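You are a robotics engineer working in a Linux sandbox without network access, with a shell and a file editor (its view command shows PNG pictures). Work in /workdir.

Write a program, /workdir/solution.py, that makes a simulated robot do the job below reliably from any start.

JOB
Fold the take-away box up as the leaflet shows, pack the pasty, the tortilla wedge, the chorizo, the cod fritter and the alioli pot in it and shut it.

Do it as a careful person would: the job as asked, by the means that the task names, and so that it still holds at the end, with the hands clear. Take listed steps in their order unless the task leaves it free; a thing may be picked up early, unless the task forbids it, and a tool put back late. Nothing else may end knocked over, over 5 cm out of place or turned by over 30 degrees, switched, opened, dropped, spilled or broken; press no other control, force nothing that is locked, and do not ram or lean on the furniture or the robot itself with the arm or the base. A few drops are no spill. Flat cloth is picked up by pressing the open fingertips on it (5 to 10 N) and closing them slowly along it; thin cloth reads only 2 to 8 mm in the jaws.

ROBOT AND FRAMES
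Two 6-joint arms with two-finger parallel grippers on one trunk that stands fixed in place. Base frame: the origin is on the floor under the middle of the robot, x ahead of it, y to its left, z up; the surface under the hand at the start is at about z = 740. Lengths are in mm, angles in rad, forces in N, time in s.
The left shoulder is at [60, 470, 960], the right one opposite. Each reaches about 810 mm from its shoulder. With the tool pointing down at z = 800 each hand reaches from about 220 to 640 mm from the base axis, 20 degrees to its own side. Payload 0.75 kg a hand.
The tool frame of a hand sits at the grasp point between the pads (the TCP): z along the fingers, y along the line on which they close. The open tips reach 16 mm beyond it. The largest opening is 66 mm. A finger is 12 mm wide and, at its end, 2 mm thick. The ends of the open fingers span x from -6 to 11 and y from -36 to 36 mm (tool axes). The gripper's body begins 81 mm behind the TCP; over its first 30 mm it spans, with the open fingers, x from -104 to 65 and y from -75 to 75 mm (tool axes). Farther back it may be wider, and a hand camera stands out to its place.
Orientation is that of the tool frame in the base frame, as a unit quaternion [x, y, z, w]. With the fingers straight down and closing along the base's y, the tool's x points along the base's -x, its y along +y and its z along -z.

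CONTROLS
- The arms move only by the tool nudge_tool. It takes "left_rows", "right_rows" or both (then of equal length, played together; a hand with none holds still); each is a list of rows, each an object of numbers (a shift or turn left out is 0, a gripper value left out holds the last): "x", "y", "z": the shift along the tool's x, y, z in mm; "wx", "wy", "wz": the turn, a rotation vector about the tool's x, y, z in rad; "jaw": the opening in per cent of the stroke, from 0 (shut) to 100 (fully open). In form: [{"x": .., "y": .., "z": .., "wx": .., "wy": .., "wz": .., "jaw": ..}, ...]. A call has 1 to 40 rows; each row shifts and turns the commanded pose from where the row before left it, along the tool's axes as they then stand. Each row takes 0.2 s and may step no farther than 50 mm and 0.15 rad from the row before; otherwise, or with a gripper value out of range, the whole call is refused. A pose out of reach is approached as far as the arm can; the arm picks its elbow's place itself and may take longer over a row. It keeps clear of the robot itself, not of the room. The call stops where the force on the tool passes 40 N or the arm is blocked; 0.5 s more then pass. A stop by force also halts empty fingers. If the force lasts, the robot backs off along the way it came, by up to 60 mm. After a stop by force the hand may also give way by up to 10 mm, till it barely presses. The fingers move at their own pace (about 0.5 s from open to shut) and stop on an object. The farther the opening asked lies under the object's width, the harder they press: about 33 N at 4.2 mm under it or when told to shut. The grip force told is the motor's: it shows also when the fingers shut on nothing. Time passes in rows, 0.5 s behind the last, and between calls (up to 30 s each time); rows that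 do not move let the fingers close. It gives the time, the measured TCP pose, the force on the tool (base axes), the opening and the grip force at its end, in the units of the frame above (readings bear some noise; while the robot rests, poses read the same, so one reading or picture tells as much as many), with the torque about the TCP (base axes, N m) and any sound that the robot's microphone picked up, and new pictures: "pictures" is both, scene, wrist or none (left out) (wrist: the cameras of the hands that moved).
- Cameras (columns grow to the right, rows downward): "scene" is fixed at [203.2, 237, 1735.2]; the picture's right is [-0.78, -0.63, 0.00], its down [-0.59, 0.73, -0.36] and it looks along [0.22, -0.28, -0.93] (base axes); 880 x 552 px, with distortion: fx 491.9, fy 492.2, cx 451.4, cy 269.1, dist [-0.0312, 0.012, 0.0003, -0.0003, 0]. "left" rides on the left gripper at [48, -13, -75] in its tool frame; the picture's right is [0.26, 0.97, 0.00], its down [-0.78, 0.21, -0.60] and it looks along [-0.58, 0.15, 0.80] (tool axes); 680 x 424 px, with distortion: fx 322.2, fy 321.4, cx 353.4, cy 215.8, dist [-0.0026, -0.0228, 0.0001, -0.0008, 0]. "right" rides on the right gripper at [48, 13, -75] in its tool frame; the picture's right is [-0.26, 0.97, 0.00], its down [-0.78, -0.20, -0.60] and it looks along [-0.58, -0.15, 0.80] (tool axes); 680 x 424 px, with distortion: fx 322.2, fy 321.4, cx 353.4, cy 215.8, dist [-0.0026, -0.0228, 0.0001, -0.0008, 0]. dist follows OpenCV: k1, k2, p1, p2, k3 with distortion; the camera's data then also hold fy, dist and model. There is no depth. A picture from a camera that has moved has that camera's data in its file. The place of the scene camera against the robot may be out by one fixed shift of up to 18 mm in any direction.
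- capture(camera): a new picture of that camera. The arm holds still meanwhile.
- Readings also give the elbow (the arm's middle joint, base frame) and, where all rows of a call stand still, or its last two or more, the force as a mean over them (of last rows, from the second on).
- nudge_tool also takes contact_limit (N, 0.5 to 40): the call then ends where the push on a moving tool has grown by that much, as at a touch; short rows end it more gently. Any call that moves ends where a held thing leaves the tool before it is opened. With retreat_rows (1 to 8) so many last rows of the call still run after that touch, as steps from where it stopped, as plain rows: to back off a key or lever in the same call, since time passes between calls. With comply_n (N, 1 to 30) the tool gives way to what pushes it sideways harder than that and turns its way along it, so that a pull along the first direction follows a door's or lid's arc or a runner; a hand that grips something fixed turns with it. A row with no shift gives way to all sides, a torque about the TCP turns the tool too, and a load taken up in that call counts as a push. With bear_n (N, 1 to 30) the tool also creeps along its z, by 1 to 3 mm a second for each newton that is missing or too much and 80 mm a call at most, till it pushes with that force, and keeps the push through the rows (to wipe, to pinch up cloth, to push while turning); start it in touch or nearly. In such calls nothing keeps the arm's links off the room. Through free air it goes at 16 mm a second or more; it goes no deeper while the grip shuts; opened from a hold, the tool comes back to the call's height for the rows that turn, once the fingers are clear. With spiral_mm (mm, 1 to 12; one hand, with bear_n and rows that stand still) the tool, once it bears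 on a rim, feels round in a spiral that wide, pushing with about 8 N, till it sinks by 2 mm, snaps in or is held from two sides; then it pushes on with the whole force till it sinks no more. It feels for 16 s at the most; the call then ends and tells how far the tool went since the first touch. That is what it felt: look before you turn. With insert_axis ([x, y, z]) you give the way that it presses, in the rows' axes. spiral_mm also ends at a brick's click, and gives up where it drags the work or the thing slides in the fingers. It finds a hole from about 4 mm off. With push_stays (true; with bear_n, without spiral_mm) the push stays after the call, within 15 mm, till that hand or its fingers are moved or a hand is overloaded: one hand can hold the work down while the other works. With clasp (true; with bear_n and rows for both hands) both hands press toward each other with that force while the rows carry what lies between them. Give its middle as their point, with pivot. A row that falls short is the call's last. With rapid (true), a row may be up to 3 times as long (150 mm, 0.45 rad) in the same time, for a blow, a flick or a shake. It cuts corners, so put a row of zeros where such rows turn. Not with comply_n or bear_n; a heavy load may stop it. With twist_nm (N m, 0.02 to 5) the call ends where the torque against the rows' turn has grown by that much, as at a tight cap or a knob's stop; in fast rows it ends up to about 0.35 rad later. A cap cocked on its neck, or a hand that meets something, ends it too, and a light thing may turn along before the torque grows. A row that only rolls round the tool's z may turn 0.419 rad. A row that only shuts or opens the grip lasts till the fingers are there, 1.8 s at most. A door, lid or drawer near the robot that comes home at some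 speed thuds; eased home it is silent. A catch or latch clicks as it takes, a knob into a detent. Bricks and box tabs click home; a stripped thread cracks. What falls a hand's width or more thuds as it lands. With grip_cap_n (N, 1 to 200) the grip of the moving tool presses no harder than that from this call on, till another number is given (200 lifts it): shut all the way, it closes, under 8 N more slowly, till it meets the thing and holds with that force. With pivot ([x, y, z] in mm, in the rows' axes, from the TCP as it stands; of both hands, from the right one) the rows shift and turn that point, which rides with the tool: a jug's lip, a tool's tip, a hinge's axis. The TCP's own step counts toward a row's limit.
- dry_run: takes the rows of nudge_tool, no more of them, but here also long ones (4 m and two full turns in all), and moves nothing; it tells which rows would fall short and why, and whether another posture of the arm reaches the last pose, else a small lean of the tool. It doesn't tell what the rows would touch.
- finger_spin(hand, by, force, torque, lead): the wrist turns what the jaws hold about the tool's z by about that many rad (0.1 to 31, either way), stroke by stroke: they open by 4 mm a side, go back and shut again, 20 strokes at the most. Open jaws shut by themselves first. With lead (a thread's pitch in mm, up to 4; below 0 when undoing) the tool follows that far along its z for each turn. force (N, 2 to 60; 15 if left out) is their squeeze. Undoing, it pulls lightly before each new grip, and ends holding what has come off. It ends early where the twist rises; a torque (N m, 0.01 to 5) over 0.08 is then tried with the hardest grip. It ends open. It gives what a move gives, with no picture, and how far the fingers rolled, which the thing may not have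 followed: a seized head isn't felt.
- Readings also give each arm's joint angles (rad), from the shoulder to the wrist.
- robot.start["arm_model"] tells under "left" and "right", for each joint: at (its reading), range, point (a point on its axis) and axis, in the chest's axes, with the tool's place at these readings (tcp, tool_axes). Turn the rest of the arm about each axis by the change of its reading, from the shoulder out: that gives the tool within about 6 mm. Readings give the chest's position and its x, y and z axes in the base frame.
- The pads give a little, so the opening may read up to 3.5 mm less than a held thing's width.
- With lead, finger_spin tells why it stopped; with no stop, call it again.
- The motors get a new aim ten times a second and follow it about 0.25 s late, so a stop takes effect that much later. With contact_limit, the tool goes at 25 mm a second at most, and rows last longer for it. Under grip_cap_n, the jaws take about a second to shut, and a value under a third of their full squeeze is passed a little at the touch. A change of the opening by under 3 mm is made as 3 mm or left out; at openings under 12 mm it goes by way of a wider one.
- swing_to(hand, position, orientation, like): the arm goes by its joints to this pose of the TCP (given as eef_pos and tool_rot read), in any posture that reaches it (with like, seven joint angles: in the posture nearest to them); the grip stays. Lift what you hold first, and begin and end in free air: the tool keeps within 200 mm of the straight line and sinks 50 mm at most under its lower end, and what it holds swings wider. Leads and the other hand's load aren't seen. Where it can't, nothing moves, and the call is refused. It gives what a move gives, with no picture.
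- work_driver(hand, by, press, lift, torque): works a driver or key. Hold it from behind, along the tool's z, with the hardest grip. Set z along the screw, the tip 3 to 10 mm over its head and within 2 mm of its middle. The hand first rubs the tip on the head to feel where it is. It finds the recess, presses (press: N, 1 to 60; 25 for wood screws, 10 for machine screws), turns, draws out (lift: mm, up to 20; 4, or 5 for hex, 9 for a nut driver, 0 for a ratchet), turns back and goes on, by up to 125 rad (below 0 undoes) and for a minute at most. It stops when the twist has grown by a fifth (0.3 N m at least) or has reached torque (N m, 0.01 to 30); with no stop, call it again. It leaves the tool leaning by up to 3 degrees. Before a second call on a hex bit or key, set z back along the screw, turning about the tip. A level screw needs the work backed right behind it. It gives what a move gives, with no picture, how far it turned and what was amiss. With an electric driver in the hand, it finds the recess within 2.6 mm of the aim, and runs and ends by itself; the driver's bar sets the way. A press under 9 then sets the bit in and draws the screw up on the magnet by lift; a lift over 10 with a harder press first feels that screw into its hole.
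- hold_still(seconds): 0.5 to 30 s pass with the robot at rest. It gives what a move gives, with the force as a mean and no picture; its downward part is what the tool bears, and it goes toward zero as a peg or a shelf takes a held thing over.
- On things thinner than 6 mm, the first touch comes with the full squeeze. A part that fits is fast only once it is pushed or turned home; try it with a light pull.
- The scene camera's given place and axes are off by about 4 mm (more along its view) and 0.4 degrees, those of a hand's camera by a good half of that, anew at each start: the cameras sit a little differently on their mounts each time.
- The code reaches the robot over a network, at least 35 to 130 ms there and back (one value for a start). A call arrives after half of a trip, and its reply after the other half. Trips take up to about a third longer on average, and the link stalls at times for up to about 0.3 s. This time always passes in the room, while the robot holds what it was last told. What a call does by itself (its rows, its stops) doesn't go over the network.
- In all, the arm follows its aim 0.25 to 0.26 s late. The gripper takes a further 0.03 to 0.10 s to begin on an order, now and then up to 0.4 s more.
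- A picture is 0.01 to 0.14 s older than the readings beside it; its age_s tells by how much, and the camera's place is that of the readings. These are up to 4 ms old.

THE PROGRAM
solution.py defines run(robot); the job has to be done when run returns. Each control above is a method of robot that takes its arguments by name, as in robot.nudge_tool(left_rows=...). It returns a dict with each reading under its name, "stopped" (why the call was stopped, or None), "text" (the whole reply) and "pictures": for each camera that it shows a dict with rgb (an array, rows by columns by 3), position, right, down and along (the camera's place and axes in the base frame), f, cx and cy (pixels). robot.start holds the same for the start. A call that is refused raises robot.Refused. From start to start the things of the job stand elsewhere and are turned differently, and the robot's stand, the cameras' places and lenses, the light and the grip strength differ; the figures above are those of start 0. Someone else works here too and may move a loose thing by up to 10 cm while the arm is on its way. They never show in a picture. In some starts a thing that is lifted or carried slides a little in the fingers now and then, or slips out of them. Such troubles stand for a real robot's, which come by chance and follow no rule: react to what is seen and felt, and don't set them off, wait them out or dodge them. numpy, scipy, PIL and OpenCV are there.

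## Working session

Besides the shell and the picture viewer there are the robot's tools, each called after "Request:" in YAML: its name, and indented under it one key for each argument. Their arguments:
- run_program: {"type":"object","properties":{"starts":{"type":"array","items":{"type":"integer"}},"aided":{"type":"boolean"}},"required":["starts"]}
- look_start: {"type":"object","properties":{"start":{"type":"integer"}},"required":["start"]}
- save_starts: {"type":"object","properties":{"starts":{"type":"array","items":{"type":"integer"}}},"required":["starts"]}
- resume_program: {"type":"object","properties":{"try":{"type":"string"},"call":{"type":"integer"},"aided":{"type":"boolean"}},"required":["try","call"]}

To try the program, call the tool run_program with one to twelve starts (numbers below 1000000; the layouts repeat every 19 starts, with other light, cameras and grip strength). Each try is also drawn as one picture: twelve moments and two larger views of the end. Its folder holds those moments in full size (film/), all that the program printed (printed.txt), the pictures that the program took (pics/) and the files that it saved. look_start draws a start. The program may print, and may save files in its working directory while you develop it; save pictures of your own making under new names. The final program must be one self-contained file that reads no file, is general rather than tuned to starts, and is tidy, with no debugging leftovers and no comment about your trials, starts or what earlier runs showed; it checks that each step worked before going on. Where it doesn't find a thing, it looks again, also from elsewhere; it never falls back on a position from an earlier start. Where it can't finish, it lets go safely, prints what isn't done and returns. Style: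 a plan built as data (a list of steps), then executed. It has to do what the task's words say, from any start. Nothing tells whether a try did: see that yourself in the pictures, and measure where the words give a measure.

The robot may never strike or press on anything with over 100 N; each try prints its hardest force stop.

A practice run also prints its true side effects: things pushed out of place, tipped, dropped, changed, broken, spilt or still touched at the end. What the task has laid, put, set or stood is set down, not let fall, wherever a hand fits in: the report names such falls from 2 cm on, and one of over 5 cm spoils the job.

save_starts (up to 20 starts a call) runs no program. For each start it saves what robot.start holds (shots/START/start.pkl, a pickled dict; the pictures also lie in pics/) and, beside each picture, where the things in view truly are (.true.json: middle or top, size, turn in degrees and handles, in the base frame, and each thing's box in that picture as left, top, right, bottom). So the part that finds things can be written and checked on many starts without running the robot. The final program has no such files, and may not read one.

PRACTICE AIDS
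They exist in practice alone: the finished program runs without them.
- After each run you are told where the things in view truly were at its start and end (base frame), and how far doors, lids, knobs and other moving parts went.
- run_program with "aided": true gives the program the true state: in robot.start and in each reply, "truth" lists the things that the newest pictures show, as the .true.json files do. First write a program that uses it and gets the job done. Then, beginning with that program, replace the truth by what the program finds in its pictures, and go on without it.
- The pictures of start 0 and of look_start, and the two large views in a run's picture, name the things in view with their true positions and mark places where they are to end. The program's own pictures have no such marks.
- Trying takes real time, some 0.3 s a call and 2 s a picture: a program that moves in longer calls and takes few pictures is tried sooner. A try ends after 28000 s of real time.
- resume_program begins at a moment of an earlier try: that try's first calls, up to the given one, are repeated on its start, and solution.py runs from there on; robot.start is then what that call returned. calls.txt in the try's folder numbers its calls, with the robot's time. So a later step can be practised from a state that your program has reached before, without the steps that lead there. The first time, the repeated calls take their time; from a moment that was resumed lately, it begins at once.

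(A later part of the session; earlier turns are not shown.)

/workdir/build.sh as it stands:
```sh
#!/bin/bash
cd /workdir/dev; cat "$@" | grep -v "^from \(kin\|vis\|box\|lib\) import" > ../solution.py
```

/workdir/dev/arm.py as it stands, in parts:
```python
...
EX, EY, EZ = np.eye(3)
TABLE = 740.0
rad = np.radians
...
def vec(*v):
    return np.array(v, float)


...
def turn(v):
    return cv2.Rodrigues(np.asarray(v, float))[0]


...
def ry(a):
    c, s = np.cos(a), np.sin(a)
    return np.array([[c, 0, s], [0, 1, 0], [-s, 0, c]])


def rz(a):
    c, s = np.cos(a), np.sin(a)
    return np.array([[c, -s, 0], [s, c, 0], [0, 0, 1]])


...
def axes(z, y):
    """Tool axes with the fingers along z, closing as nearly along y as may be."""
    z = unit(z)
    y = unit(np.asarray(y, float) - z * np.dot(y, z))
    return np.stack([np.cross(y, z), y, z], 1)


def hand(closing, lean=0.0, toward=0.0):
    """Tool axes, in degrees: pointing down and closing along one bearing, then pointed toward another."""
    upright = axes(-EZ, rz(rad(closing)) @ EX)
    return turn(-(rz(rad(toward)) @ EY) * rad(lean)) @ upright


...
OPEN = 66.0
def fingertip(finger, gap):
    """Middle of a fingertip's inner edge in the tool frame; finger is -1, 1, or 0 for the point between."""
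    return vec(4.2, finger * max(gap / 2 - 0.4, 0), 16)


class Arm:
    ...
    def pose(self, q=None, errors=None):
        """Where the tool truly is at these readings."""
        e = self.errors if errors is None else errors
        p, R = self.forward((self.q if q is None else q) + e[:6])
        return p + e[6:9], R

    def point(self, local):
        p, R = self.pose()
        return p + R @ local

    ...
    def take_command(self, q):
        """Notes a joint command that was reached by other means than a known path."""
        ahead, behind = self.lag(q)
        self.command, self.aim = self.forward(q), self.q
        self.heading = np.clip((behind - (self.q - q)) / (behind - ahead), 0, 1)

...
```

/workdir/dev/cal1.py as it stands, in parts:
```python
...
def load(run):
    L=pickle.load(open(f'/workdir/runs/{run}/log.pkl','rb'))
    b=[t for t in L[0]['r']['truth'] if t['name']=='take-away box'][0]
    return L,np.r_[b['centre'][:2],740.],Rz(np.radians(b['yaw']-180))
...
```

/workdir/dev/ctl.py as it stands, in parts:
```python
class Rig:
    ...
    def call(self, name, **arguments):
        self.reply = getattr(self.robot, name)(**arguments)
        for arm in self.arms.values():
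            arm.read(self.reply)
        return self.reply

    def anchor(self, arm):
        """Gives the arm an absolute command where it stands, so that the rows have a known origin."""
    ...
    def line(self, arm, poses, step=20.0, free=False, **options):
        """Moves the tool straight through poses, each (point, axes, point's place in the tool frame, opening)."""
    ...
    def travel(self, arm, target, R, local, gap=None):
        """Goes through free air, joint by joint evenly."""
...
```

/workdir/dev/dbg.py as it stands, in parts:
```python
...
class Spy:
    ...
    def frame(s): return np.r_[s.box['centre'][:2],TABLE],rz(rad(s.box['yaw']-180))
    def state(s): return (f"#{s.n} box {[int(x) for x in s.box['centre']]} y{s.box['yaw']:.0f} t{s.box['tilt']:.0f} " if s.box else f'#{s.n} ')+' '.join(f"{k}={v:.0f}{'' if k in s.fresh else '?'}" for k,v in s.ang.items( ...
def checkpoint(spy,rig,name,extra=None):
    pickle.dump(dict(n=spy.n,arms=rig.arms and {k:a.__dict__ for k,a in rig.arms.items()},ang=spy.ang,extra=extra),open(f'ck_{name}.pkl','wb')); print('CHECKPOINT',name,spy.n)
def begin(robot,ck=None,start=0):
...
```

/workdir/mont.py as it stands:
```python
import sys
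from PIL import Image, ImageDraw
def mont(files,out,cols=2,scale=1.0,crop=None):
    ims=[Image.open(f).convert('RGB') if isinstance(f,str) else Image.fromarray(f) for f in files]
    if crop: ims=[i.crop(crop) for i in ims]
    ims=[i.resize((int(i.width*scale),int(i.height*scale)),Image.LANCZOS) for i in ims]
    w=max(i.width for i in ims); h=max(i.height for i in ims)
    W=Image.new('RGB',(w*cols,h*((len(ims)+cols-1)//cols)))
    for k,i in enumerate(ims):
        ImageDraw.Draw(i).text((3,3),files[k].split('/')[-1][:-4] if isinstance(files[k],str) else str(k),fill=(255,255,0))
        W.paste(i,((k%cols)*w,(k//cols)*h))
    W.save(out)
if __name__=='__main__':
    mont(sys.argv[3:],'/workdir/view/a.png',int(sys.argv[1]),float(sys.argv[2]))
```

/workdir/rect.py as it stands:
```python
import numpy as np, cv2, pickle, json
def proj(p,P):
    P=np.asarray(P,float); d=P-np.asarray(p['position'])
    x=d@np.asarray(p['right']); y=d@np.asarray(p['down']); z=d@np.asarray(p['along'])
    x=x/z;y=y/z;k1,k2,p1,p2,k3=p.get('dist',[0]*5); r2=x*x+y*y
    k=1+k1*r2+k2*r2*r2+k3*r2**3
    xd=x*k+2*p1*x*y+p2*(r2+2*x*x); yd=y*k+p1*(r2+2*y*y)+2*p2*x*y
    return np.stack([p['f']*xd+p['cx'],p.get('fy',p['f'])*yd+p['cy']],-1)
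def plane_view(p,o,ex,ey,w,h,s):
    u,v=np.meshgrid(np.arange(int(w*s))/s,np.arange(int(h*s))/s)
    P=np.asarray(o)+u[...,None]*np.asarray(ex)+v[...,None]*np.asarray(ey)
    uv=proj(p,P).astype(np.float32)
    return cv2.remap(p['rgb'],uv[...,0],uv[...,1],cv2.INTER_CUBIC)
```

Request:
run_program:
  starts: [0]
  aided: true

```text
start 0: the program ran to its end; ended at 44 s after 27 calls; force stops 0; side effects: none; picture: runs/016_start0/film.png
truly, at the start (base frame, mm): take-away box middle [458.0, 229.0, 741.0], turned 180.0 degrees; pasty middle [328.0, -305.0, 754.0], turned -86.0 degrees; take-away box inside top [458.0, 227.0, 743.0], turned 180.0 degrees; tortilla wedge middle [390.0, -305.0, 757.0], turned -90.0 degrees; chorizo middle [452.0, -305.0, 756.0], turned -96.0 degrees; cod fritter middle [510.0, -305.0, 758.0], turned -82.0 degrees; alioli pot middle [572.0, -305.0, 759.0], turned -90.0 degrees; black order tray middle [450.0, -305.0, 746.0], turned -90.0 degrees; take-away box right back ear middle [338.0, 104.0, 741.0], turned to 0.0 degrees (shut 90.0, open 0.0); take-away box right lid wing middle [347.0, -20.0, 741.0], turned to 0.0 degrees (shut 90.0, open 0.0); take-away box lid flap middle [458.0, -133.0, 741.0], turned to 0.0 degrees (shut 90.0, open 0.0); take-away box back wall middle [458.0, 103.0, 741.0], turned to -0.0 degrees (shut 90.0, open 0.0); take-away box lid middle [458.0, -17.0, 741.0], turned to 0.0 degrees (shut 90.0, open 0.0); take-away box right side middle [338.0, 229.0, 741.0], turned to 0.0 degrees (shut 90.0, open 0.0); take-away box left lid wing middle [569.0, -21.0, 741.0], turned to 0.0 degrees (shut 90.0, open 0.0); take-away box left back ear middle [578.0, 104.0, 741.0], turned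 to 0.0 degrees (shut 90.0, open 0.0)
truly, at the end (base frame, mm): take-away box middle [469.0, 226.0, 742.0], turned -180.0 degrees; pasty middle [328.0, -305.0, 754.0], turned -86.0 degrees; take-away box inside top [469.0, 224.0, 743.0], turned -180.0 degrees; tortilla wedge middle [390.0, -305.0, 757.0], turned -90.0 degrees; chorizo middle [452.0, -305.0, 756.0], turned -96.0 degrees; cod fritter middle [510.0, -305.0, 758.0], turned -82.0 degrees; alioli pot middle [572.0, -305.0, 759.0], turned -90.0 degrees; take-away box right side middle [350.0, 225.0, 751.0], turned to 22.5 degrees (shut 90.0, open 0.0); take-away box right back ear middle [352.0, 100.0, 751.0], turned to 0.0 degrees (shut 90.0, open 0.0); take-away box right front ear middle [349.0, 353.0, 751.0], turned to 0.0 degrees (shut 90.0, open 0.0); take-away box back wall middle [470.0, 100.0, 742.0], turned to 0.0 degrees (shut 90.0, open 0.0); take-away box front wall middle [468.0, 352.0, 742.0], turned to 0.1 degrees (shut 90.0, open 0.0); take-away box wall top middle [468.0, 379.0, 742.0], turned to -0.0 degrees (shut 90.0, open 0.0); take-away box inner wall middle [468.0, 406.0, 742.0], turned to -0.0 degrees (shut 90.0, open 0.0); take-away box left side middle [590.0, 227.0, 741.0], turned to -0.0 degrees (shut 90.0, open 0.0); take-away box right lid wing middle [360.0, -24.0, 742.0], turned to 0.0 degrees (shut 90.0, open 0.0)
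truly, parts that move: take-away box right back ear turns from 90 (shut) to 0 (open) degrees: 0 at the start, 0 to 0 on the way, 0 at the end; take-away box right lid wing turns from 90 (shut) to 0 (open) degrees: 0 at the start, 0 to 0 on the way, 0 at the end; take-away box lid flap turns from 90 (shut) to 0 (open) degrees: 0 at the start, 0 to 0 on the way, 0 at the end; take-away box back wall turns from 90 (shut) to 0 (open) degrees: -0 at the start, -0 to -0 on the way, 0 at the end; take-away box lid turns from 90 (shut) to 0 (open) degrees: 0 at the start, 0 to 0 on the way, 0 at the end; take-away box right side turns from 90 (shut) to 0 (open) degrees: 0 at the start, 0 to 52.2 on the way, 22.5 at the end; take-away box left lid wing turns from 90 (shut) to 0 (open) degrees: 0 at the start, 0 to 0 on the way, 0 at the end; take-away box left back ear turns from 90 (shut) to 0 (open) degrees: 0 at the start, 0 to 0 on the way, 0 at the end
down th 0.0 gap 58.5 Fz 27.7 My 1.0 gf 2.1 in [-94.7   3.4] out [-152.3    0.1] rel -1.4
pinch th 2.4 gap 49.8 Fz 19.9 My -0.65 gf 12.5 in [-94.8   3.2] out [-143.8    2.1] rel -1.4
a=0 th 3.2 gap 49.8 Fz 19.3 My -0.69 gf 12.5 in [-94.8   3.3] out [-143.8    2.9] rel -1.2
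a=10 th 13.7 gap 49.3 Fz 20.0 My -0.79 gf 11.8 in [-94.7   3.7] out [-142.6   11.6] rel -1.1
a=14 th 17.9 gap 49.3 Fz 21.0 My -0.78 gf 10.6 in [-94.6   3.8] out [-141.8   15. ] rel -1.1
a=18 th 3.2 gap 34.2 Fz 10.9 My -0.06 gf 0.0 in [-99.6   4. ] out [-131.5   14. ] rel 10.5
open th 3.5 gap 60.5 Fz -5.4 My -0.1 gf 0.0 in [-102.4    6.6] out [-159.2   25. ] rel 19.6
open th 3.5 gap 60.5 Fz -4.0 My -0.14 gf 0.1 in [-101.4   51.4] out [-158.3   69.6] rel 64.3
down th 3.5 gap 58.0 Fz 30.2 My 1.06 gf 1.9 in [-95.2   3.5] out [-152.3    0.2] rel -4.7
pinch th 5.7 gap 47.3 Fz 22.1 My -0.59 gf 15.9 in [-96.5   3.4] out [-143.     2.2] rel -3.9
a=0 th 6.7 gap 47.3 Fz 22.2 My -0.64 gf 15.1 in [-97.5   3.5] out [-144.    3.] rel -4.1
a=10 th 16.8 gap 47.0 Fz 21.0 My -0.72 gf 16.1 in [-97.3   3.7] out [-142.9   11.2] rel -4.2
a=14 th 21.0 gap 45.1 Fz 21.6 My -0.63 gf 15.8 in [-99.1   3.9] out [-142.1   14.6] rel -4.1
a=18 th 24.6 gap 45.1 Fz 21.0 My -0.7 gf 16.0 in [-98.8   3.9] out [-141.    17.3] rel -4.2
a=22 th 28.7 gap 45.1 Fz 21.2 My -0.7 gf 16.0 in [-98.6   4.3] out [-139.7   20.7] rel -3.9
a=26 th 32.6 gap 45.1 Fz 18.6 My -0.67 gf 16.1 in [-98.2   4.1] out [-138.2   23.3] rel -4.1
a=30 th 36.4 gap 45.1 Fz 18.9 My -0.63 gf 15.9 in [-98.1   4.3] out [-136.7   26.1] rel -4.1
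a=45 th 52.2 gap 44.5 Fz 15.5 My -0.53 gf 16.6 in [-97.7   4.9] out [-128.6   35.8] rel -4.3
open th 22.5 gap 60.5 Fz -5.8 My 0.03 gf 0.1 in [-97.    6.6] out [-139.   49.] rel 27.6
open th 22.5 gap 60.5 Fz -5.2 My -0.14 gf 0.1 in [-96.9  48.3] out [-139.    90.7] rel 66.1
```

```bash
cd /workdir
cd dev; cat > e2.py <<'E'
def run(robot):
    spy,rig,_=begin(robot); L=rig.left
    def say(tag): 
        B,BR=spy.frame(); th=rad(spy.ang.get('sideN',0)); o=BR.T@(L.point(fingertip(-1,L.gap))-B)
        print(tag,spy.state(),'gap',L.gap,'F',L.force[::2],'My',rig.reply['left_moment'][1],'gf',rig.reply['left_gripper_force'],'in',(BR.T@(L.point(fingertip(1,L.gap))-B))[::2],'out',o[::2])
    try:
        rig.anchor(L); rig.call('nudge_tool',left_rows=[{}],pictures='scene')
        H=lambda a:BR@ry(rad(a))@hand(0); W=lambda *v:B+BR@vec(*v)
        B,BR=spy.frame(); X=-94; press=-2
        rig.line(L,[(W(X,0,50),H(0),fingertip(1,60),60),(W(X,0,8),H(0),fingertip(1,60),60)],step=15)
        rig.line(L,[(W(X,0,press),H(0),fingertip(1,60),60)],step=3)
        rig.line(L,[(W(X,0,press),H(0),fingertip(1,x),x) for x in (56,52,49)]+[(W(X,0,press),H(0),fingertip(1,46),0)]*3,grip_cap_n=8); say('pinch')
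        rig.line(L,[(W(X,0,press),H(45),fingertip(1,L.gap),0)],step=10); say('45')
        for cap in (12,16,22,30):
            rig.line(L,[(W(X,0,press),H(45),fingertip(1,L.gap-2),0)]*3,grip_cap_n=cap); say(f'cap{cap}')
            if L.gap<25: break
        if L.gap>25:
          for a in (35,25,15,5):
            rig.line(L,[(W(X,0,press),H(a),fingertip(1,L.gap-3),0)]*2,step=10); say(f'a{a}')
            if L.gap<25: break
        checkpoint(spy,rig,'a')
        a=np.degrees(np.arctan2(-(BR.T@L.pose()[1][:,2])[0],-L.pose()[1][2,2]))
        rig.line(L,[(W(X,0,press),H(a),fingertip(1,L.gap/2),0),(W(X,0,press),H(a),fingertip(1,3),0),(W(X,0,press),H(a),fingertip(1,3),0)],step=10); say('shut')
        for a in (20,30,40,50,58):
            rig.line(L,[(W(-96.5,0,1),H(a),fingertip(0,0)+vec(0,0,3),0)],step=10); say(f'a{a}')
        rig.line(L,[(W(-96.5,0,4),H(0),fingertip(0,0)+vec(0,0,3),0)],step=10); say(f'back')
        rig.line(L,[(W(-100,0,8),H(0),fingertip(0,0)+vec(0,0,3),66)]*4+[(W(-100,0,90),H(0),fingertip(0,0),66)],step=10,pictures='both'); say(f'REST')
    finally: pickle.dump(spy.log,open('log.pkl','wb'))
E
../build.sh arm.py ctl.py dbg.py e2.py
```

```text
(no output)
```

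Request:
resume_program:
  try: "016_start0"
  call: 27
  aided: true

```text
start 0: the program crashed; ended at 66 s after 15 calls; force stops 1, the hardest at 42 N; side effects: tapas box right side is still touched; picture: runs/017_start0/film.png
truly, at the start (base frame, mm): take-away box middle [458.0, 229.0, 741.0], turned 180.0 degrees; pasty middle [328.0, -305.0, 754.0], turned -86.0 degrees; take-away box inside top [458.0, 227.0, 743.0], turned 180.0 degrees; tortilla wedge middle [390.0, -305.0, 757.0], turned -90.0 degrees; chorizo middle [452.0, -305.0, 756.0], turned -96.0 degrees; cod fritter middle [510.0, -305.0, 758.0], turned -82.0 degrees; alioli pot middle [572.0, -305.0, 759.0], turned -90.0 degrees; black order tray middle [450.0, -305.0, 746.0], turned -90.0 degrees; take-away box right back ear middle [338.0, 104.0, 741.0], turned to 0.0 degrees (shut 90.0, open 0.0); take-away box right lid wing middle [347.0, -20.0, 741.0], turned to 0.0 degrees (shut 90.0, open 0.0); take-away box lid flap middle [458.0, -133.0, 741.0], turned to 0.0 degrees (shut 90.0, open 0.0); take-away box back wall middle [458.0, 103.0, 741.0], turned to -0.0 degrees (shut 90.0, open 0.0); take-away box lid middle [458.0, -17.0, 741.0], turned to 0.0 degrees (shut 90.0, open 0.0); take-away box right side middle [338.0, 229.0, 741.0], turned to 0.0 degrees (shut 90.0, open 0.0); take-away box left lid wing middle [569.0, -21.0, 741.0], turned to 0.0 degrees (shut 90.0, open 0.0); take-away box left back ear middle [578.0, 104.0, 741.0], turned to 0.0 degrees (shut 90.0, open 0.0)
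truly, at the end (base frame, mm): take-away box middle [456.0, 218.0, 741.0], turned 179.0 degrees; pasty middle [328.0, -305.0, 754.0], turned -86.0 degrees; take-away box inside top [456.0, 217.0, 743.0], turned 179.0 degrees; tortilla wedge middle [390.0, -305.0, 757.0], turned -90.0 degrees; chorizo middle [452.0, -305.0, 756.0], turned -96.0 degrees; cod fritter middle [510.0, -305.0, 758.0], turned -82.0 degrees; alioli pot middle [572.0, -305.0, 759.0], turned -90.0 degrees; take-away box right side middle [378.0, 219.0, 758.0], turned to 138.1 degrees (shut 90.0, open 0.0); take-away box right back ear middle [375.0, 94.0, 759.0], turned to -3.1 degrees (shut 90.0, open 0.0); take-away box right front ear middle [378.0, 347.0, 759.0], turned to -3.1 degrees (shut 90.0, open 0.0); take-away box back wall middle [455.0, 93.0, 741.0], turned to 0.0 degrees (shut 90.0, open 0.0); take-away box front wall middle [458.0, 344.0, 742.0], turned to 0.0 degrees (shut 90.0, open 0.0); take-away box wall top middle [458.0, 372.0, 742.0], turned to -0.0 degrees (shut 90.0, open 0.0); take-away box left side middle [577.0, 217.0, 742.0], turned to 0.6 degrees (shut 90.0, open 0.0); take-away box inner wall middle [458.0, 398.0, 742.0], turned to -0.0 degrees (shut 90.0, open 0.0); take-away box left back ear middle [575.0, 92.0, 742.0], turned to 0.1 degrees (shut 90.0, open 0.0)
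truly, parts that move: take-away box right back ear turns from 90 (shut) to 0 (open) degrees: 0 at the start, -3.1 to 0 on the way, -3.1 at the end; take-away box right lid wing turns from 90 (shut) to 0 (open) degrees: 0 at the start, 0 to 0 on the way, 0 at the end; take-away box lid flap turns from 90 (shut) to 0 (open) degrees: 0 at the start, 0 to 0 on the way, 0 at the end; take-away box back wall turns from 90 (shut) to 0 (open) degrees: -0 at the start, -0 to 0.1 on the way, 0 at the end; take-away box lid turns from 90 (shut) to 0 (open) degrees: 0 at the start, 0 to 0 on the way, 0 at the end; take-away box right side turns from 90 (shut) to 0 (open) degrees: 0 at the start, 0 to 138.1 on the way, 138.1 at the end; take-away box left lid wing turns from 90 (shut) to 0 (open) degrees: 0 at the start, 0 to 0 on the way, 0 at the end; take-away box left back ear turns from 90 (shut) to 0 (open) degrees: 0 at the start, 0 to 0.1 on the way, 0.1 at the end
pinch #5 box [469, 226, 741] y-179 t0 sideN=23 gap 47.3 F [-9.2 15.6] My -0.42 gf 8.3 in [-93.1   3.6] out [-139.6    3.4]
45 #6 box [472, 225, 741] y-179 t0 sideN=67 gap 41.2 F [-8.9 11.1] My -0.41 gf 6.1 in [-97.5   5. ] out [-126.3   33.3]
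cap12 #7 box [472, 225, 741] y-179 t0 sideN=68 gap 39.8 F [-12.3  17.6] My -0.24 gf 9.5 in [-98.    6.2] out [-125.4   33.9]
cap16 #8 box [472, 225, 741] y-179 t0 sideN=71 gap 35.0 F [-12.   23.3] My -0.22 gf 13.2 in [-99.1  10.5] out [-123.   35.]
cap22 #9 box [472, 225, 741] y-179 t0 sideN=76 gap 29.4 F [-8.5 30.9] My -0.03 gf 17.2 in [-99.5  15.6] out [-119.3   36.2]
stop: stopped in row 2 (left hand): the force on the tool passed its limit at 42 N (the readings are from after the stop); the commanded pose is now the measured one
cap30 #10 box [446, 224, 744] y179 t1 sideN=133 gap 2.0 F [ 5.3 -2.4] My -0.4 gf 33.1 in [-74.4  28.5] out [-75.3  29.4]
CHECKPOINT a 10
shut #11 box [451, 221, 741] y179 t0 sideN=137 earNb=-3 earNf=-3 gap 2.0 F [ 5.1 13. ] My 0.68 gf 32.5 in [-72.7  22.9] out [-73.6  23.7]
a20 #12 box [459, 217, 741] y180 t0 sideN=118 earNb=-1 earNf=-1 gap 3.1 F [ 2.5 17.4] My 0.65 gf 32.9 in [-80.3  29.3] out [-82.5  30. ]
a30 #13 box [459, 217, 741] y180 t0 sideN=123 earNb=-1 earNf=-1 gap 2.2 F [-6. 23.] My 0.29 gf 32.8 in [-78.3  27.8] out [-79.5  28.4]
a40 #14 box [459, 217, 741] y180 t0 sideN=130 earNb=-1 earNf=-1 gap 2.0 F [-1.8 18. ] My 0.02 gf 32.9 in [-75.9  25.5] out [-76.8  26.3]
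a50 #15 box [456, 218, 741] y179 t0 sideN=138 earNb=-3 earNf=-3 gap 2.0 F [-3.6 14.9] My -0.22 gf 32.4 in [-73.1  22.4] out [-73.9  23.3]
Traceback (most recent call last):
  File "solution.py", line 317, in run
    rig.line(L,[(W(-96.5,0,1),H(a),fingertip(0,0)+vec(0,0,3),0)],step=10); say(f'a{a}')
    ~~~~~~~~^^^^^^^^^^^^^^^^^^^^^^^^^^^^^^^^^^^^^^^^^^^^^^^^^^^^^^^^^^^^^
  File "solution.py", line 242, in line
    raise Trouble(f"the {arm.side} hand can't reach {np.round(target)}")
<run_path>.Trouble: the left hand can't reach [372. 226. 741.]
```

```bash
cd /workdir; tail -1 runs/017_start0/calls.txt; cd dev; cat > e2.py <<'E'
def run(robot):
    spy,rig,_=begin(robot); L=rig.left
    def say(tag): 
        B,BR=spy.frame(); th=rad(spy.ang.get('sideN',0)); o=BR.T@(L.point(fingertip(-1,L.gap))-B)
        print(tag,spy.state(),'gap',L.gap,'F',L.force[::2],'My',rig.reply['left_moment'][1],'gf',rig.reply['left_gripper_force'],'in',(BR.T@(L.point(fingertip(1,L.gap))-B))[::2],'out',o[::2])
    try:
        rig.call('nudge_tool',left_rows=[{}],pictures='scene'); L.take_command(L.q)
        H=lambda a:BR@ry(rad(a))@hand(0); W=lambda *v:B+BR@vec(*v)
        B,BR=spy.frame()
        def on(th,r,off=0): return W(-96.5-r*np.cos(rad(th))-off*np.sin(rad(th)),0,1.5+r*np.sin(rad(th))-off*np.cos(rad(th)))
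        t=fingertip(0,0)
        for th in (130,120,110,100,90,80): rig.line(L,[(on(th,33),H(th-90),t,0)],step=10); say(th)
        rig.line(L,[(on(80,33),H(-10),t,40)]*3+[(on(80,70),H(-10),t,40)]); say('rest'); rig.anchor(L)
        B,BR=spy.frame()
        rig.line(L,[(on(75,40),H(-10),t,40),(on(75,40),H(-10),t,0),(on(75,40),H(-10),t,0),(on(75,40),H(-10),t,0)],grip_cap_n=3)
        for th in (90,110,130,140,150,160,170,178):
            rig.line(L,[(on(th,40),H(min(th-90,40)),t,0)],step=10); say(th)
        for th in (150,120,100,90): rig.line(L,[(on(th,40),H(min(th-90,40)),t,0)],step=10)
        rig.line(L,[(on(90,40),H(0),t,40)]*3+[(on(90,90),H(0),t,40)],pictures='both'); say('rest')
    finally: pickle.dump(spy.log,open('log.pkl','wb'))
E
../build.sh arm.py ctl.py dbg.py e2.py
```

```text
42 65.8 s nudge_tool
```

Request:
resume_program:
  try: "017_start0"
  call: 42
  aided: true

```text
start 0: the program ran to its end; ended at 99 s after 23 calls; force stops 1, the hardest at 42 N; side effects: none; picture: runs/018_start0/film.png
truly, at the start (base frame, mm): take-away box middle [458.0, 229.0, 741.0], turned 180.0 degrees; pasty middle [328.0, -305.0, 754.0], turned -86.0 degrees; take-away box inside top [458.0, 227.0, 743.0], turned 180.0 degrees; tortilla wedge middle [390.0, -305.0, 757.0], turned -90.0 degrees; chorizo middle [452.0, -305.0, 756.0], turned -96.0 degrees; cod fritter middle [510.0, -305.0, 758.0], turned -82.0 degrees; alioli pot middle [572.0, -305.0, 759.0], turned -90.0 degrees; black order tray middle [450.0, -305.0, 746.0], turned -90.0 degrees; take-away box right back ear middle [338.0, 104.0, 741.0], turned to 0.0 degrees (shut 90.0, open 0.0); take-away box right lid wing middle [347.0, -20.0, 741.0], turned to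 0.0 degrees (shut 90.0, open 0.0); take-away box lid flap middle [458.0, -133.0, 741.0], turned to 0.0 degrees (shut 90.0, open 0.0); take-away box back wall middle [458.0, 103.0, 741.0], turned to -0.0 degrees (shut 90.0, open 0.0); take-away box lid middle [458.0, -17.0, 741.0], turned to 0.0 degrees (shut 90.0, open 0.0); take-away box right side middle [338.0, 229.0, 741.0], turned to 0.0 degrees (shut 90.0, open 0.0); take-away box left lid wing middle [569.0, -21.0, 741.0], turned to 0.0 degrees (shut 90.0, open 0.0); take-away box left back ear middle [578.0, 104.0, 741.0], turned to 0.0 degrees (shut 90.0, open 0.0)
truly, at the end (base frame, mm): take-away box middle [462.0, 215.0, 742.0], turned 178.0 degrees; pasty middle [328.0, -305.0, 754.0], turned -86.0 degrees; take-away box inside top [462.0, 214.0, 743.0], turned 178.0 degrees; tortilla wedge middle [390.0, -305.0, 757.0], turned -90.0 degrees; chorizo middle [452.0, -305.0, 756.0], turned -96.0 degrees; cod fritter middle [510.0, -305.0, 758.0], turned -82.0 degrees; alioli pot middle [572.0, -305.0, 759.0], turned -90.0 degrees; take-away box right side middle [362.0, 219.0, 766.0], turned to 83.1 degrees (shut 90.0, open 0.0); take-away box right back ear middle [355.0, 94.0, 765.0], turned to -7.2 degrees (shut 90.0, open 0.0); take-away box right front ear middle [363.0, 346.0, 765.0], turned to -7.0 degrees (shut 90.0, open 0.0); take-away box back wall middle [458.0, 90.0, 742.0], turned to -0.1 degrees (shut 90.0, open 0.0); take-away box front wall middle [466.0, 341.0, 742.0], turned to 0.0 degrees (shut 90.0, open 0.0); take-away box wall top middle [467.0, 368.0, 742.0], turned to 0.0 degrees (shut 90.0, open 0.0); take-away box inner wall middle [468.0, 395.0, 742.0], turned to 0.0 degrees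 (shut 90.0, open 0.0); take-away box left side middle [582.0, 211.0, 742.0], turned to 0.9 degrees (shut 90.0, open 0.0); black order tray middle [450.0, -305.0, 746.0], turned -90.0 degrees
truly, parts that move: take-away box right back ear turns from 90 (shut) to 0 (open) degrees: 0 at the start, -23.4 to 0 on the way, -7.2 at the end; take-away box right lid wing turns from 90 (shut) to 0 (open) degrees: 0 at the start, 0 to 0 on the way, 0 at the end; take-away box lid flap turns from 90 (shut) to 0 (open) degrees: 0 at the start, 0 to 0 on the way, 0 at the end; take-away box back wall turns from 90 (shut) to 0 (open) degrees: -0 at the start, -0.3 to 0.1 on the way, -0.1 at the end; take-away box lid turns from 90 (shut) to 0 (open) degrees: 0 at the start, 0 to 0 on the way, -0 at the end; take-away box right side turns from 90 (shut) to 0 (open) degrees: 0 at the start, 0 to 146.6 on the way, 83.1 at the end; take-away box left lid wing turns from 90 (shut) to 0 (open) degrees: 0 at the start, 0 to 0 on the way, 0 at the end; take-away box left back ear turns from 90 (shut) to 0 (open) degrees: 0 at the start, 0 to 0.1 on the way, 0.1 at the end
130 #2 box [459, 215, 741] y177 t0 sideN=130 earNb=-1 gap 1.7 F [12.2 -1.2] My 0.17 gf 33.1 in [-76.2  25.8] out [-76.9  26.4]
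120 #3 box [459, 216, 741] y177 t0 sideN=119 earNb=-1 gap 1.7 F [10.2 -1.5] My 0.14 gf 32.6 in [-81.4  29.1] out [-82.2  29.6]
110 #4 box [459, 216, 742] y177 t0 sideN=109 earNb=-1 gap 1.7 F [ 8.1 -1.8] My 0.14 gf 32.7 in [-86.4  31.7] out [-87.3  32. ]
100 #5 box [458, 216, 741] y178 t0 sideN=100 earNb=-1 gap 1.7 F [9.  0.3] My 0.2 gf 33.2 in [-91.4  33.1] out [-92.3  33.2]
90 #6 box [458, 216, 741] y178 t0 sideN=90 earNb=-1 gap 1.7 F [5.3 2. ] My 0.16 gf 33.2 in [-96.7  33.4] out [-97.6  33.4]
80 #7 box [458, 216, 741] y178 t0 sideN=80 earNb=-1 gap 1.7 F [6.2 1.6] My 0.02 gf 33.5 in [-102.7   33.1] out [-103.6   33. ]
rest #8 box [458, 216, 742] y178 t0 sideN=78 earNb=-1 gap 39.8 F [ 1.4 -5.1] My -0.12 gf 0.0 in [-92.7  68. ] out [-131.2   61.4]
90 #11 box [460, 217, 742] y177 t0 sideN=87 earNb=-1 gap 2.8 F [-7.2  1.8] My -0.23 gf 4.1 in [-98.2  41.1] out [-100.2   41.1]
110 #12 box [463, 216, 741] y178 t0 sideN=104 earNb=-1 gap 3.4 F [-8.2  2.3] My -0.15 gf 3.0 in [-87.   39.1] out [-89.4  40. ]
130 #13 box [463, 216, 741] y178 t0 sideN=125 earNb=-1 gap 3.4 F [-9.9  5.7] My -0.2 gf 3.7 in [-74.9  32.7] out [-77.   34.4]
140 #14 box [463, 216, 741] y178 t0 sideN=132 earNb=-1 gap 3.1 F [-11.7   7. ] My -0.06 gf 2.5 in [-71.5  28.4] out [-73.2  29.9]
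150 #15 box [463, 216, 741] y178 t0 sideN=138 earNb=-2 gap 3.6 F [-13.4  11.8] My -0.03 gf 4.9 in [-68.1  25.3] out [-70.3  27.1]
160 #16 box [464, 215, 741] y177 t0 sideN=141 earNb=-8 gap 7.3 F [-11.   13.1] My 0.36 gf 5.3 in [-64.1  21.3] out [-69.   25.6]
170 #17 box [464, 215, 741] y177 t0 sideN=144 earNb=-16 gap 14.0 F [-9.5 19.9] My 0.48 gf 6.9 in [-57.4  15. ] out [-67.5  23.5]
178 #18 box [464, 215, 741] y177 t0 sideN=147 earNb=-23 gap 24.1 F [-8.2 18.4] My 0.45 gf 6.5 in [-50.    6.8] out [-67.9  21.7]
stop: stopped in row 2 (left hand): the held thing left the tool; the commanded pose is now the measured one
rest #23 box [462, 215, 742] y178 t0 sideN=83 earNb=-7 sideF=1 earNf=-7 gap 39.8 F [-0.2 -5.9] My -0.14 gf 0.0 in [-78.7 100.6] out [-117.7   99.9]
```

```bash
cd /workdir
python3 - <<'E'
import json,pickle,numpy as np,cv2
from rect import *
from mont import mont
ims=[]
for s in range(19):
    d=json.load(open(f'shots/{s}/pics/000_scene.true.json')); d=d if isinstance(d,list) else d['things']
    T={t['name']:t for t in d}
    b=T.get('take-away box'); t=T.get('black order tray')
    print(s,b and (b['centre'][:2],b['yaw']),t and t['centre'][:2], b and t and ('x-e',b['centre'][0]-t['centre'][0]+210,'dy',b['centre'][1]-t['centre'][1]))
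    p=pickle.load(open(f'shots/{s}/start.pkl','rb'))['pictures']['scene']
    im=plane_view(p,(900,800,740),(0,-1,0),(-1,0,0),1400,1000,0.24)
    for x in (200,400,600): cv2.line(im,(0,int((900-x)*.24)),(12,int((900-x)*.24)),(255,0,0))
    ims.append(im)
mont(ims,'view/a.png',4,1.0)
E
```

```text
0 ([458.0, 229.0], 180.0) [450.0, -305.0] ('x-e', 218.0, 'dy', 534.0)
1 ([506.0, 265.0], 179.0) [500.0, -255.0] ('x-e', 216.0, 'dy', 520.0)
2 ([539.0, 314.0], 167.0) [500.0, -205.0] ('x-e', 249.0, 'dy', 519.0)
3 ([505.0, 277.0], 177.0) [500.0, -255.0] ('x-e', 215.0, 'dy', 532.0)
4 ([473.0, 336.0], 178.0) [450.0, -205.0] ('x-e', 233.0, 'dy', 541.0)
5 ([429.0, 267.0], -179.0) [400.0, -255.0] ('x-e', 239.0, 'dy', 522.0)
6 ([506.0, 285.0], 178.0) [500.0, -255.0] ('x-e', 216.0, 'dy', 540.0)
7 ([505.0, 225.0], 166.0) [450.0, -305.0] ('x-e', 265.0, 'dy', 530.0)
8 ([466.0, 279.0], -174.0) [400.0, -255.0] ('x-e', 276.0, 'dy', 534.0)
9 ([500.0, 295.0], 180.0) [500.0, -205.0] ('x-e', 210.0, 'dy', 500.0)
10 ([499.0, 334.0], 171.0) [450.0, -205.0] ('x-e', 259.0, 'dy', 539.0)
11 ([477.0, 214.0], 169.0) [450.0, -305.0] ('x-e', 237.0, 'dy', 519.0)
12 ([494.0, 290.0], 179.0) [450.0, -255.0] ('x-e', 254.0, 'dy', 545.0)
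13 ([492.0, 364.0], -175.0) [450.0, -155.0] ('x-e', 252.0, 'dy', 519.0)
14 ([438.0, 315.0], 177.0) [400.0, -205.0] ('x-e', 248.0, 'dy', 520.0)
15 ([536.0, 232.0], 171.0) [500.0, -305.0] ('x-e', 246.0, 'dy', 537.0)
16 ([419.0, 214.0], 169.0) [400.0, -305.0] ('x-e', 229.0, 'dy', 519.0)
17 ([506.0, 209.0], -179.0) [450.0, -305.0] ('x-e', 266.0, 'dy', 514.0)
18 ([491.0, 247.0], -178.0) [450.0, -255.0] ('x-e', 251.0, 'dy', 502.0)
```

View /workdir/view/a.png

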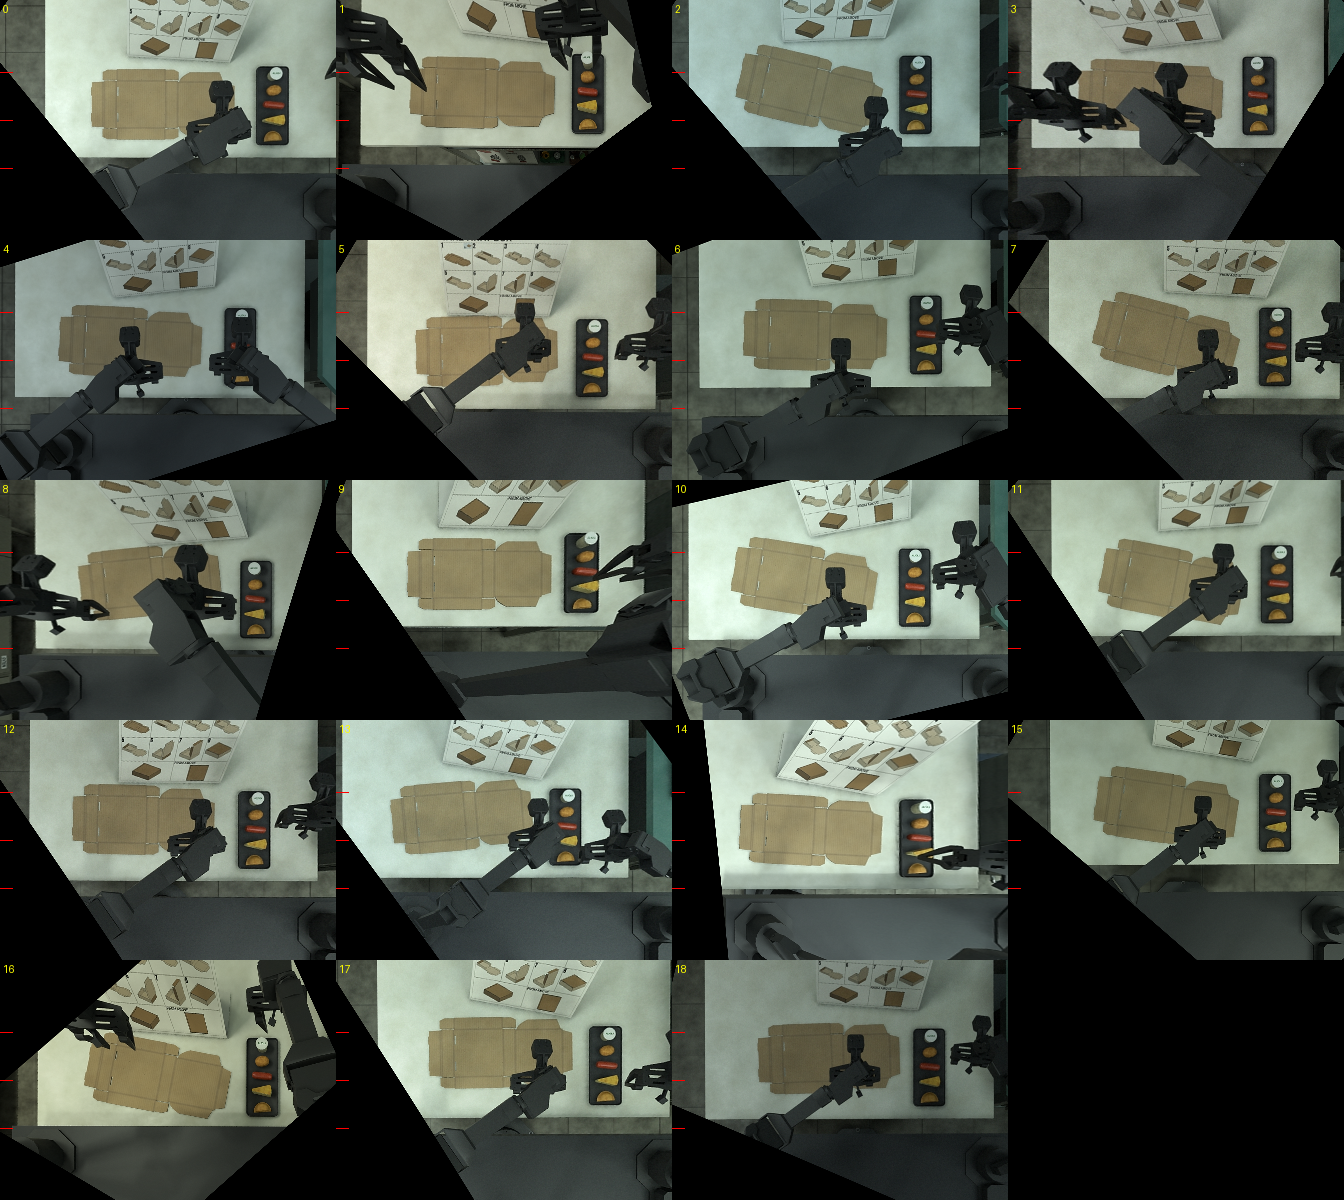

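```bash
cd /workdir
cd dev; cat > box.py <<'E'


# ---------------------------------------------------------------- the box

CARD = 3.0


def mirrored(half):
    return half + [(-x, y) for x, y in reversed(half)]


def blank_panels():
    """Each panel of the flat blank: its parent, a point on its crease, the way out from there, and its outline.

    The origin is the middle of the floor; y points to the front wall and x to the far side.
    """
    panels = {
        "floor": (None, (0, 0), (0, 1), mirrored([(96.5, 101.5), (96.5, -101.5)])),
        "front": ("floor", (0, 101.5), (0, 1), mirrored([(97, 149.5), (97, 101.5)])),
        "rim": ("front", (0, 149.5), (0, 1), mirrored([(93, 155.5), (93, 149.5)])),
        "liner": ("rim", (0, 155.5), (0, 1),
                  mirrored([(37, 203), (38, 206), (70, 206), (71, 203), (91, 203), (93, 155.5)])),
        "back": ("floor", (0, -101.5), (0, -1), mirrored([(96.5, -101.5), (96.5, -149.5)])),
        "lid": ("back", (0, -149.5), (0, -1), mirrored([(92, -149.5), (92, -342.5)])),
        "flap": ("lid", (0, -342.5), (0, -1), mirrored([(89, -342.5), (76, -382.5)])),
    }
    paired = {
        "side": ("floor", (96.5, 0), (1, 0), [(96.5, 100), (144.5, 100), (144.5, -100), (96.5, -100)]),
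        "front ear": ("side", (121, 98), (0, 1), [(99, 158), (133, 158), (143, 138), (143, 98), (99, 98)]),
        "back ear": ("side", (121, -98), (0, -1), [(99, -98), (143, -98), (143, -134), (133, -154), (99, -154)]),
        "wing": ("lid", (92, -255), (1, 0),
                 [(92, -154), (105, -160.5), (116, -171), (132, -198), (132, -321), (92, -337)]),
    }
    for where, sign in (("near ", -1), ("far ", 1)):
        for name, (parent, point, out, outline) in paired.items():
            flip = vec(sign, 1)
            panels[where + name] = (where + parent if parent in paired else parent, flip * point, flip * out,
                                    (flip * outline)[::sign])
    return {name: (parent, vec(*point, CARD / 2), vec(*out, 0), np.array(outline, float))
            for name, (parent, point, out, outline) in panels.items()}


PANELS = blank_panels()


class Box:
    """Where the box lies and how far each crease is folded, in degrees."""

    def __init__(self, x, y, yaw, folds=None):
        self.x, self.y, self.yaw, self.folds = x, y, yaw, dict(folds or {})

    def folded(self, folds):
        return Box(self.x, self.y, self.yaw, {**self.folds, **folds})

    def frame(self, panel="floor"):
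        """The shift and turn that take this panel from the flat drawing to its place."""
        parent, point, out, _ = PANELS[panel]
        if parent is None:
            return vec(self.x, self.y, TABLE), rz(rad(self.yaw))
        p, R = self.frame(parent)
        fold = turn(np.cross(out, EZ) * rad(self.folds.get(panel, 0)))
        return p + R @ (point - fold @ point), R @ fold

    def place(self, point, panel="floor"):
        p, R = self.frame(panel)
        return p + np.asarray(point, float) @ R.T
E
cat > fold.py <<'E'


def pad(finger, gap, depth):
    """The point on a finger's pad that lies this far up from its tip."""
    return fingertip(finger, gap) + vec(0, finger * 0.096 * depth, -depth)


class Crease:
    """The plane across a crease, for one hand: u runs out toward the free edge, z up from the card's underside."""

    def __init__(self, box, panel, inner, shift=(0, 0, 0)):
        parent, point, out, _ = PANELS[panel]
        self.origin = box.place(point + shift - EZ * CARD / 2, parent)
        R = box.frame(parent)[1]
        self.out, self.up, self.inner = R @ out, R[:, 2], inner

    def at(self, u, z):
        return self.origin + u * self.out + z * self.up

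    def on(self, angle, r, lift=0.0):
        """A point of the panel, r from the crease and lift above its middle plane."""
        c, s = np.cos(rad(angle)), np.sin(rad(angle))
        return self.at(r * c - lift * s, CARD / 2 + r * s + lift * c)

    def tool(self, lean):
        """Jaws across the crease, the hand leaning inward by this much."""
        c, s = np.cos(rad(lean)), np.sin(rad(lean))
        return axes(s * self.out - c * self.up, -self.inner * (c * self.out + s * self.up))


def prise(rig, arm, crease, width, valley=-2.0):
    """Pinches a flat panel between its crease and its edge and rolls it half way up. Tells whether it held."""
    gap, inner = min(width - valley + 10, OPEN), crease.inner

    def pose(z, lean, gap, jaw):
        return crease.at(valley, z), crease.tool(lean), fingertip(inner, gap), jaw

    rig.travel(arm, *pose(62, -3, gap, gap))
    rig.line(arm, [pose(9, -3, gap, gap)], step=12)
    rig.line(arm, [pose(-3, -3, gap, gap)], step=3); say('down')
    held = width - valley
    rig.line(arm, [pose(-3, -3, g, g) for g in np.arange(gap - 3.2, held + 1, -3.2)] + [pose(-3, -3, held, 0)] * 4, grip_cap_n=4)
    held = arm.gap; say('pinch')
    rig.line(arm, [pose(-4, -1, held, 0)] * 2, grip_cap_n=16)
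    rig.line(arm, [pose(-4, 22, held, 0), pose(-2, 46, held - 1, 0)], step=10); say('rolled')
    ok = arm.gap > held - 9
    if ok:
        rig.line(arm, [pose(-1, 20, held - 1, 0)], step=12, grip_cap_n=8)
    lean = 20 if ok else 46
    rig.line(arm, [pose(5, lean, arm.gap, gap), pose(7, lean, gap, gap), pose(7, lean, gap, gap)], step=30); say('let go')
    return ok


def clamp(rig, arm, crease, width, rest, lean=-8.0, valley=-2.0):
    """Closes the jaws on the faces of a half-raised panel, bringing it upright. Gives the depth of the grip."""
    inner = crease.inner
    gap = min(width - valley + 6, OPEN)

    def pose(z, gap, jaw):
        return crease.at(valley, z), crease.tool(lean), fingertip(inner, gap), jaw

    rig.line(arm, [pose(12, gap, gap)], step=15)
    rig.line(arm, [pose(1, gap, gap)], step=4)
    held = width * np.cos(rad(rest - lean)) - valley
    rig.line(arm, [pose(1, g, g) for g in np.arange(gap - 3.2, held + 1, -3.2)] + [pose(1, held, 0)] * 4, grip_cap_n=6); say('pinch2')
    R = crease.tool(lean)
    depth = (crease.at(valley, CARD) - crease.on(rest, width, -CARD / 2)) @ R[:, 2]
    poses = []
    for g in np.linspace(arm.gap - 3.5, CARD, int(arm.gap / 3.6)):
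        span = g - 0.8 + 0.096 * depth
        skew = np.degrees(np.arctan2(depth, span) + np.arcsin(CARD / np.hypot(depth, span)))
        poses.append((crease.on(lean + skew, width, -CARD / 2) - 1.5 * crease.up, R, pad(-inner, g, depth), g - 1.5))
    rig.line(arm, poses + [poses[-1][:3] + (0,)] * 2, step=30, grip_cap_n=200); say(f'clamped depth {depth:.1f}')
    return depth


def swing(rig, arm, crease, r, angles, press=1.5, **options):
    """Turns a panel that is held by its faces, with the fingertips r from its crease."""
    path = np.concatenate([np.linspace(a, b, int(abs(b - a) / 5) + 2)[1:] for a, b in zip(angles, angles[1:])])
    return rig.line(arm, [(crease.on(a, r) - press * crease.up, crease.tool(a - 90), fingertip(0, 0), 0) for a in path], step=30, **options)


def slide(rig, arm, box, goal, spot=(0, 0, 0), closing=0):
    """Presses both fingertips on the card and takes the box along to the goal."""
    tip = fingertip(0, 0)

    def pose(b, z):
        return b.place(vec(*spot) + z * EZ), hand(b.yaw + closing), tip, OPEN

    rig.travel(arm, *pose(box, 75))
    rig.line(arm, [pose(box, 10)], step=15)
    rig.line(arm, [pose(box, 0)], step=3)
    rig.line(arm, [pose(goal, 0)], step=10)
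    rig.line(arm, [pose(goal, 10), pose(goal, 75)], step=15)
E
cat >> dbg.py <<'E'
G={}
LONG={'sideN':'near side','sideF':'far side','earNf':'near front ear','earFf':'far front ear','earNb':'near back ear','earFb':'far back ear','top':'rim','inner':'liner','wingN':'near wing','wingF':'far wing'}
def say(tag,arm=None):
    spy,rig=G['spy'],G['rig']; arm=arm or G.get('arm') or rig.left
    print(tag,spy.state(),'| gap',arm.gap,'F',np.round(arm.force).astype(int),'gf %.0f'%rig.reply[arm.side+'_gripper_force'])
def truebox():
    spy=G['spy']; b=spy.box
    return Box(b['centre'][0],b['centre'][1],(b['yaw']%360)-180,{LONG.get(k,k):v for k,v in spy.ang.items()})
_begin=begin
def begin(*a,**k):
    r=_begin(*a,**k); G['spy'],G['rig']=r[:2]; return r
E
cat > e3.py <<'E'
def panel_up(rig,arm,name,width,inner,top,back):
    for k in range(3):
        if prise(rig,arm,Crease(truebox(),name,inner),width): break
    c=Crease(truebox(),name,inner)
    d=clamp(rig,arm,c,width,22)
    swing(rig,arm,c,width-d,(82,top)); say('over')
    swing(rig,arm,c,width-d,(top,back),press=0)
    t=fingertip(0,0); R=c.tool(back-90)
    rig.line(arm,[(c.on(back,width-d),R,t,24)]*3+[(c.on(back,70),R,t,24)]); say('REST')
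    return c
def run(robot):
    spy,rig,_=begin(robot); L=rig.left
    try:
        rig.anchor(L)
        slide(rig,L,truebox(),Box(415,260,0)); say('slid')
        panel_up(rig,L,'near side',48,1,139,80)
        panel_up(rig,L,'far side',48,-1,139,80)
        checkpoint(spy,rig,'sides')
        c=panel_up(rig,L,'near wing',40,1,142,82)
        checkpoint(spy,rig,'wing')
    finally: pickle.dump(spy.log,open('log.pkl','wb'))
E
../build.sh arm.py ctl.py box.py fold.py dbg.py e3.py
```

```text
(no output)
```

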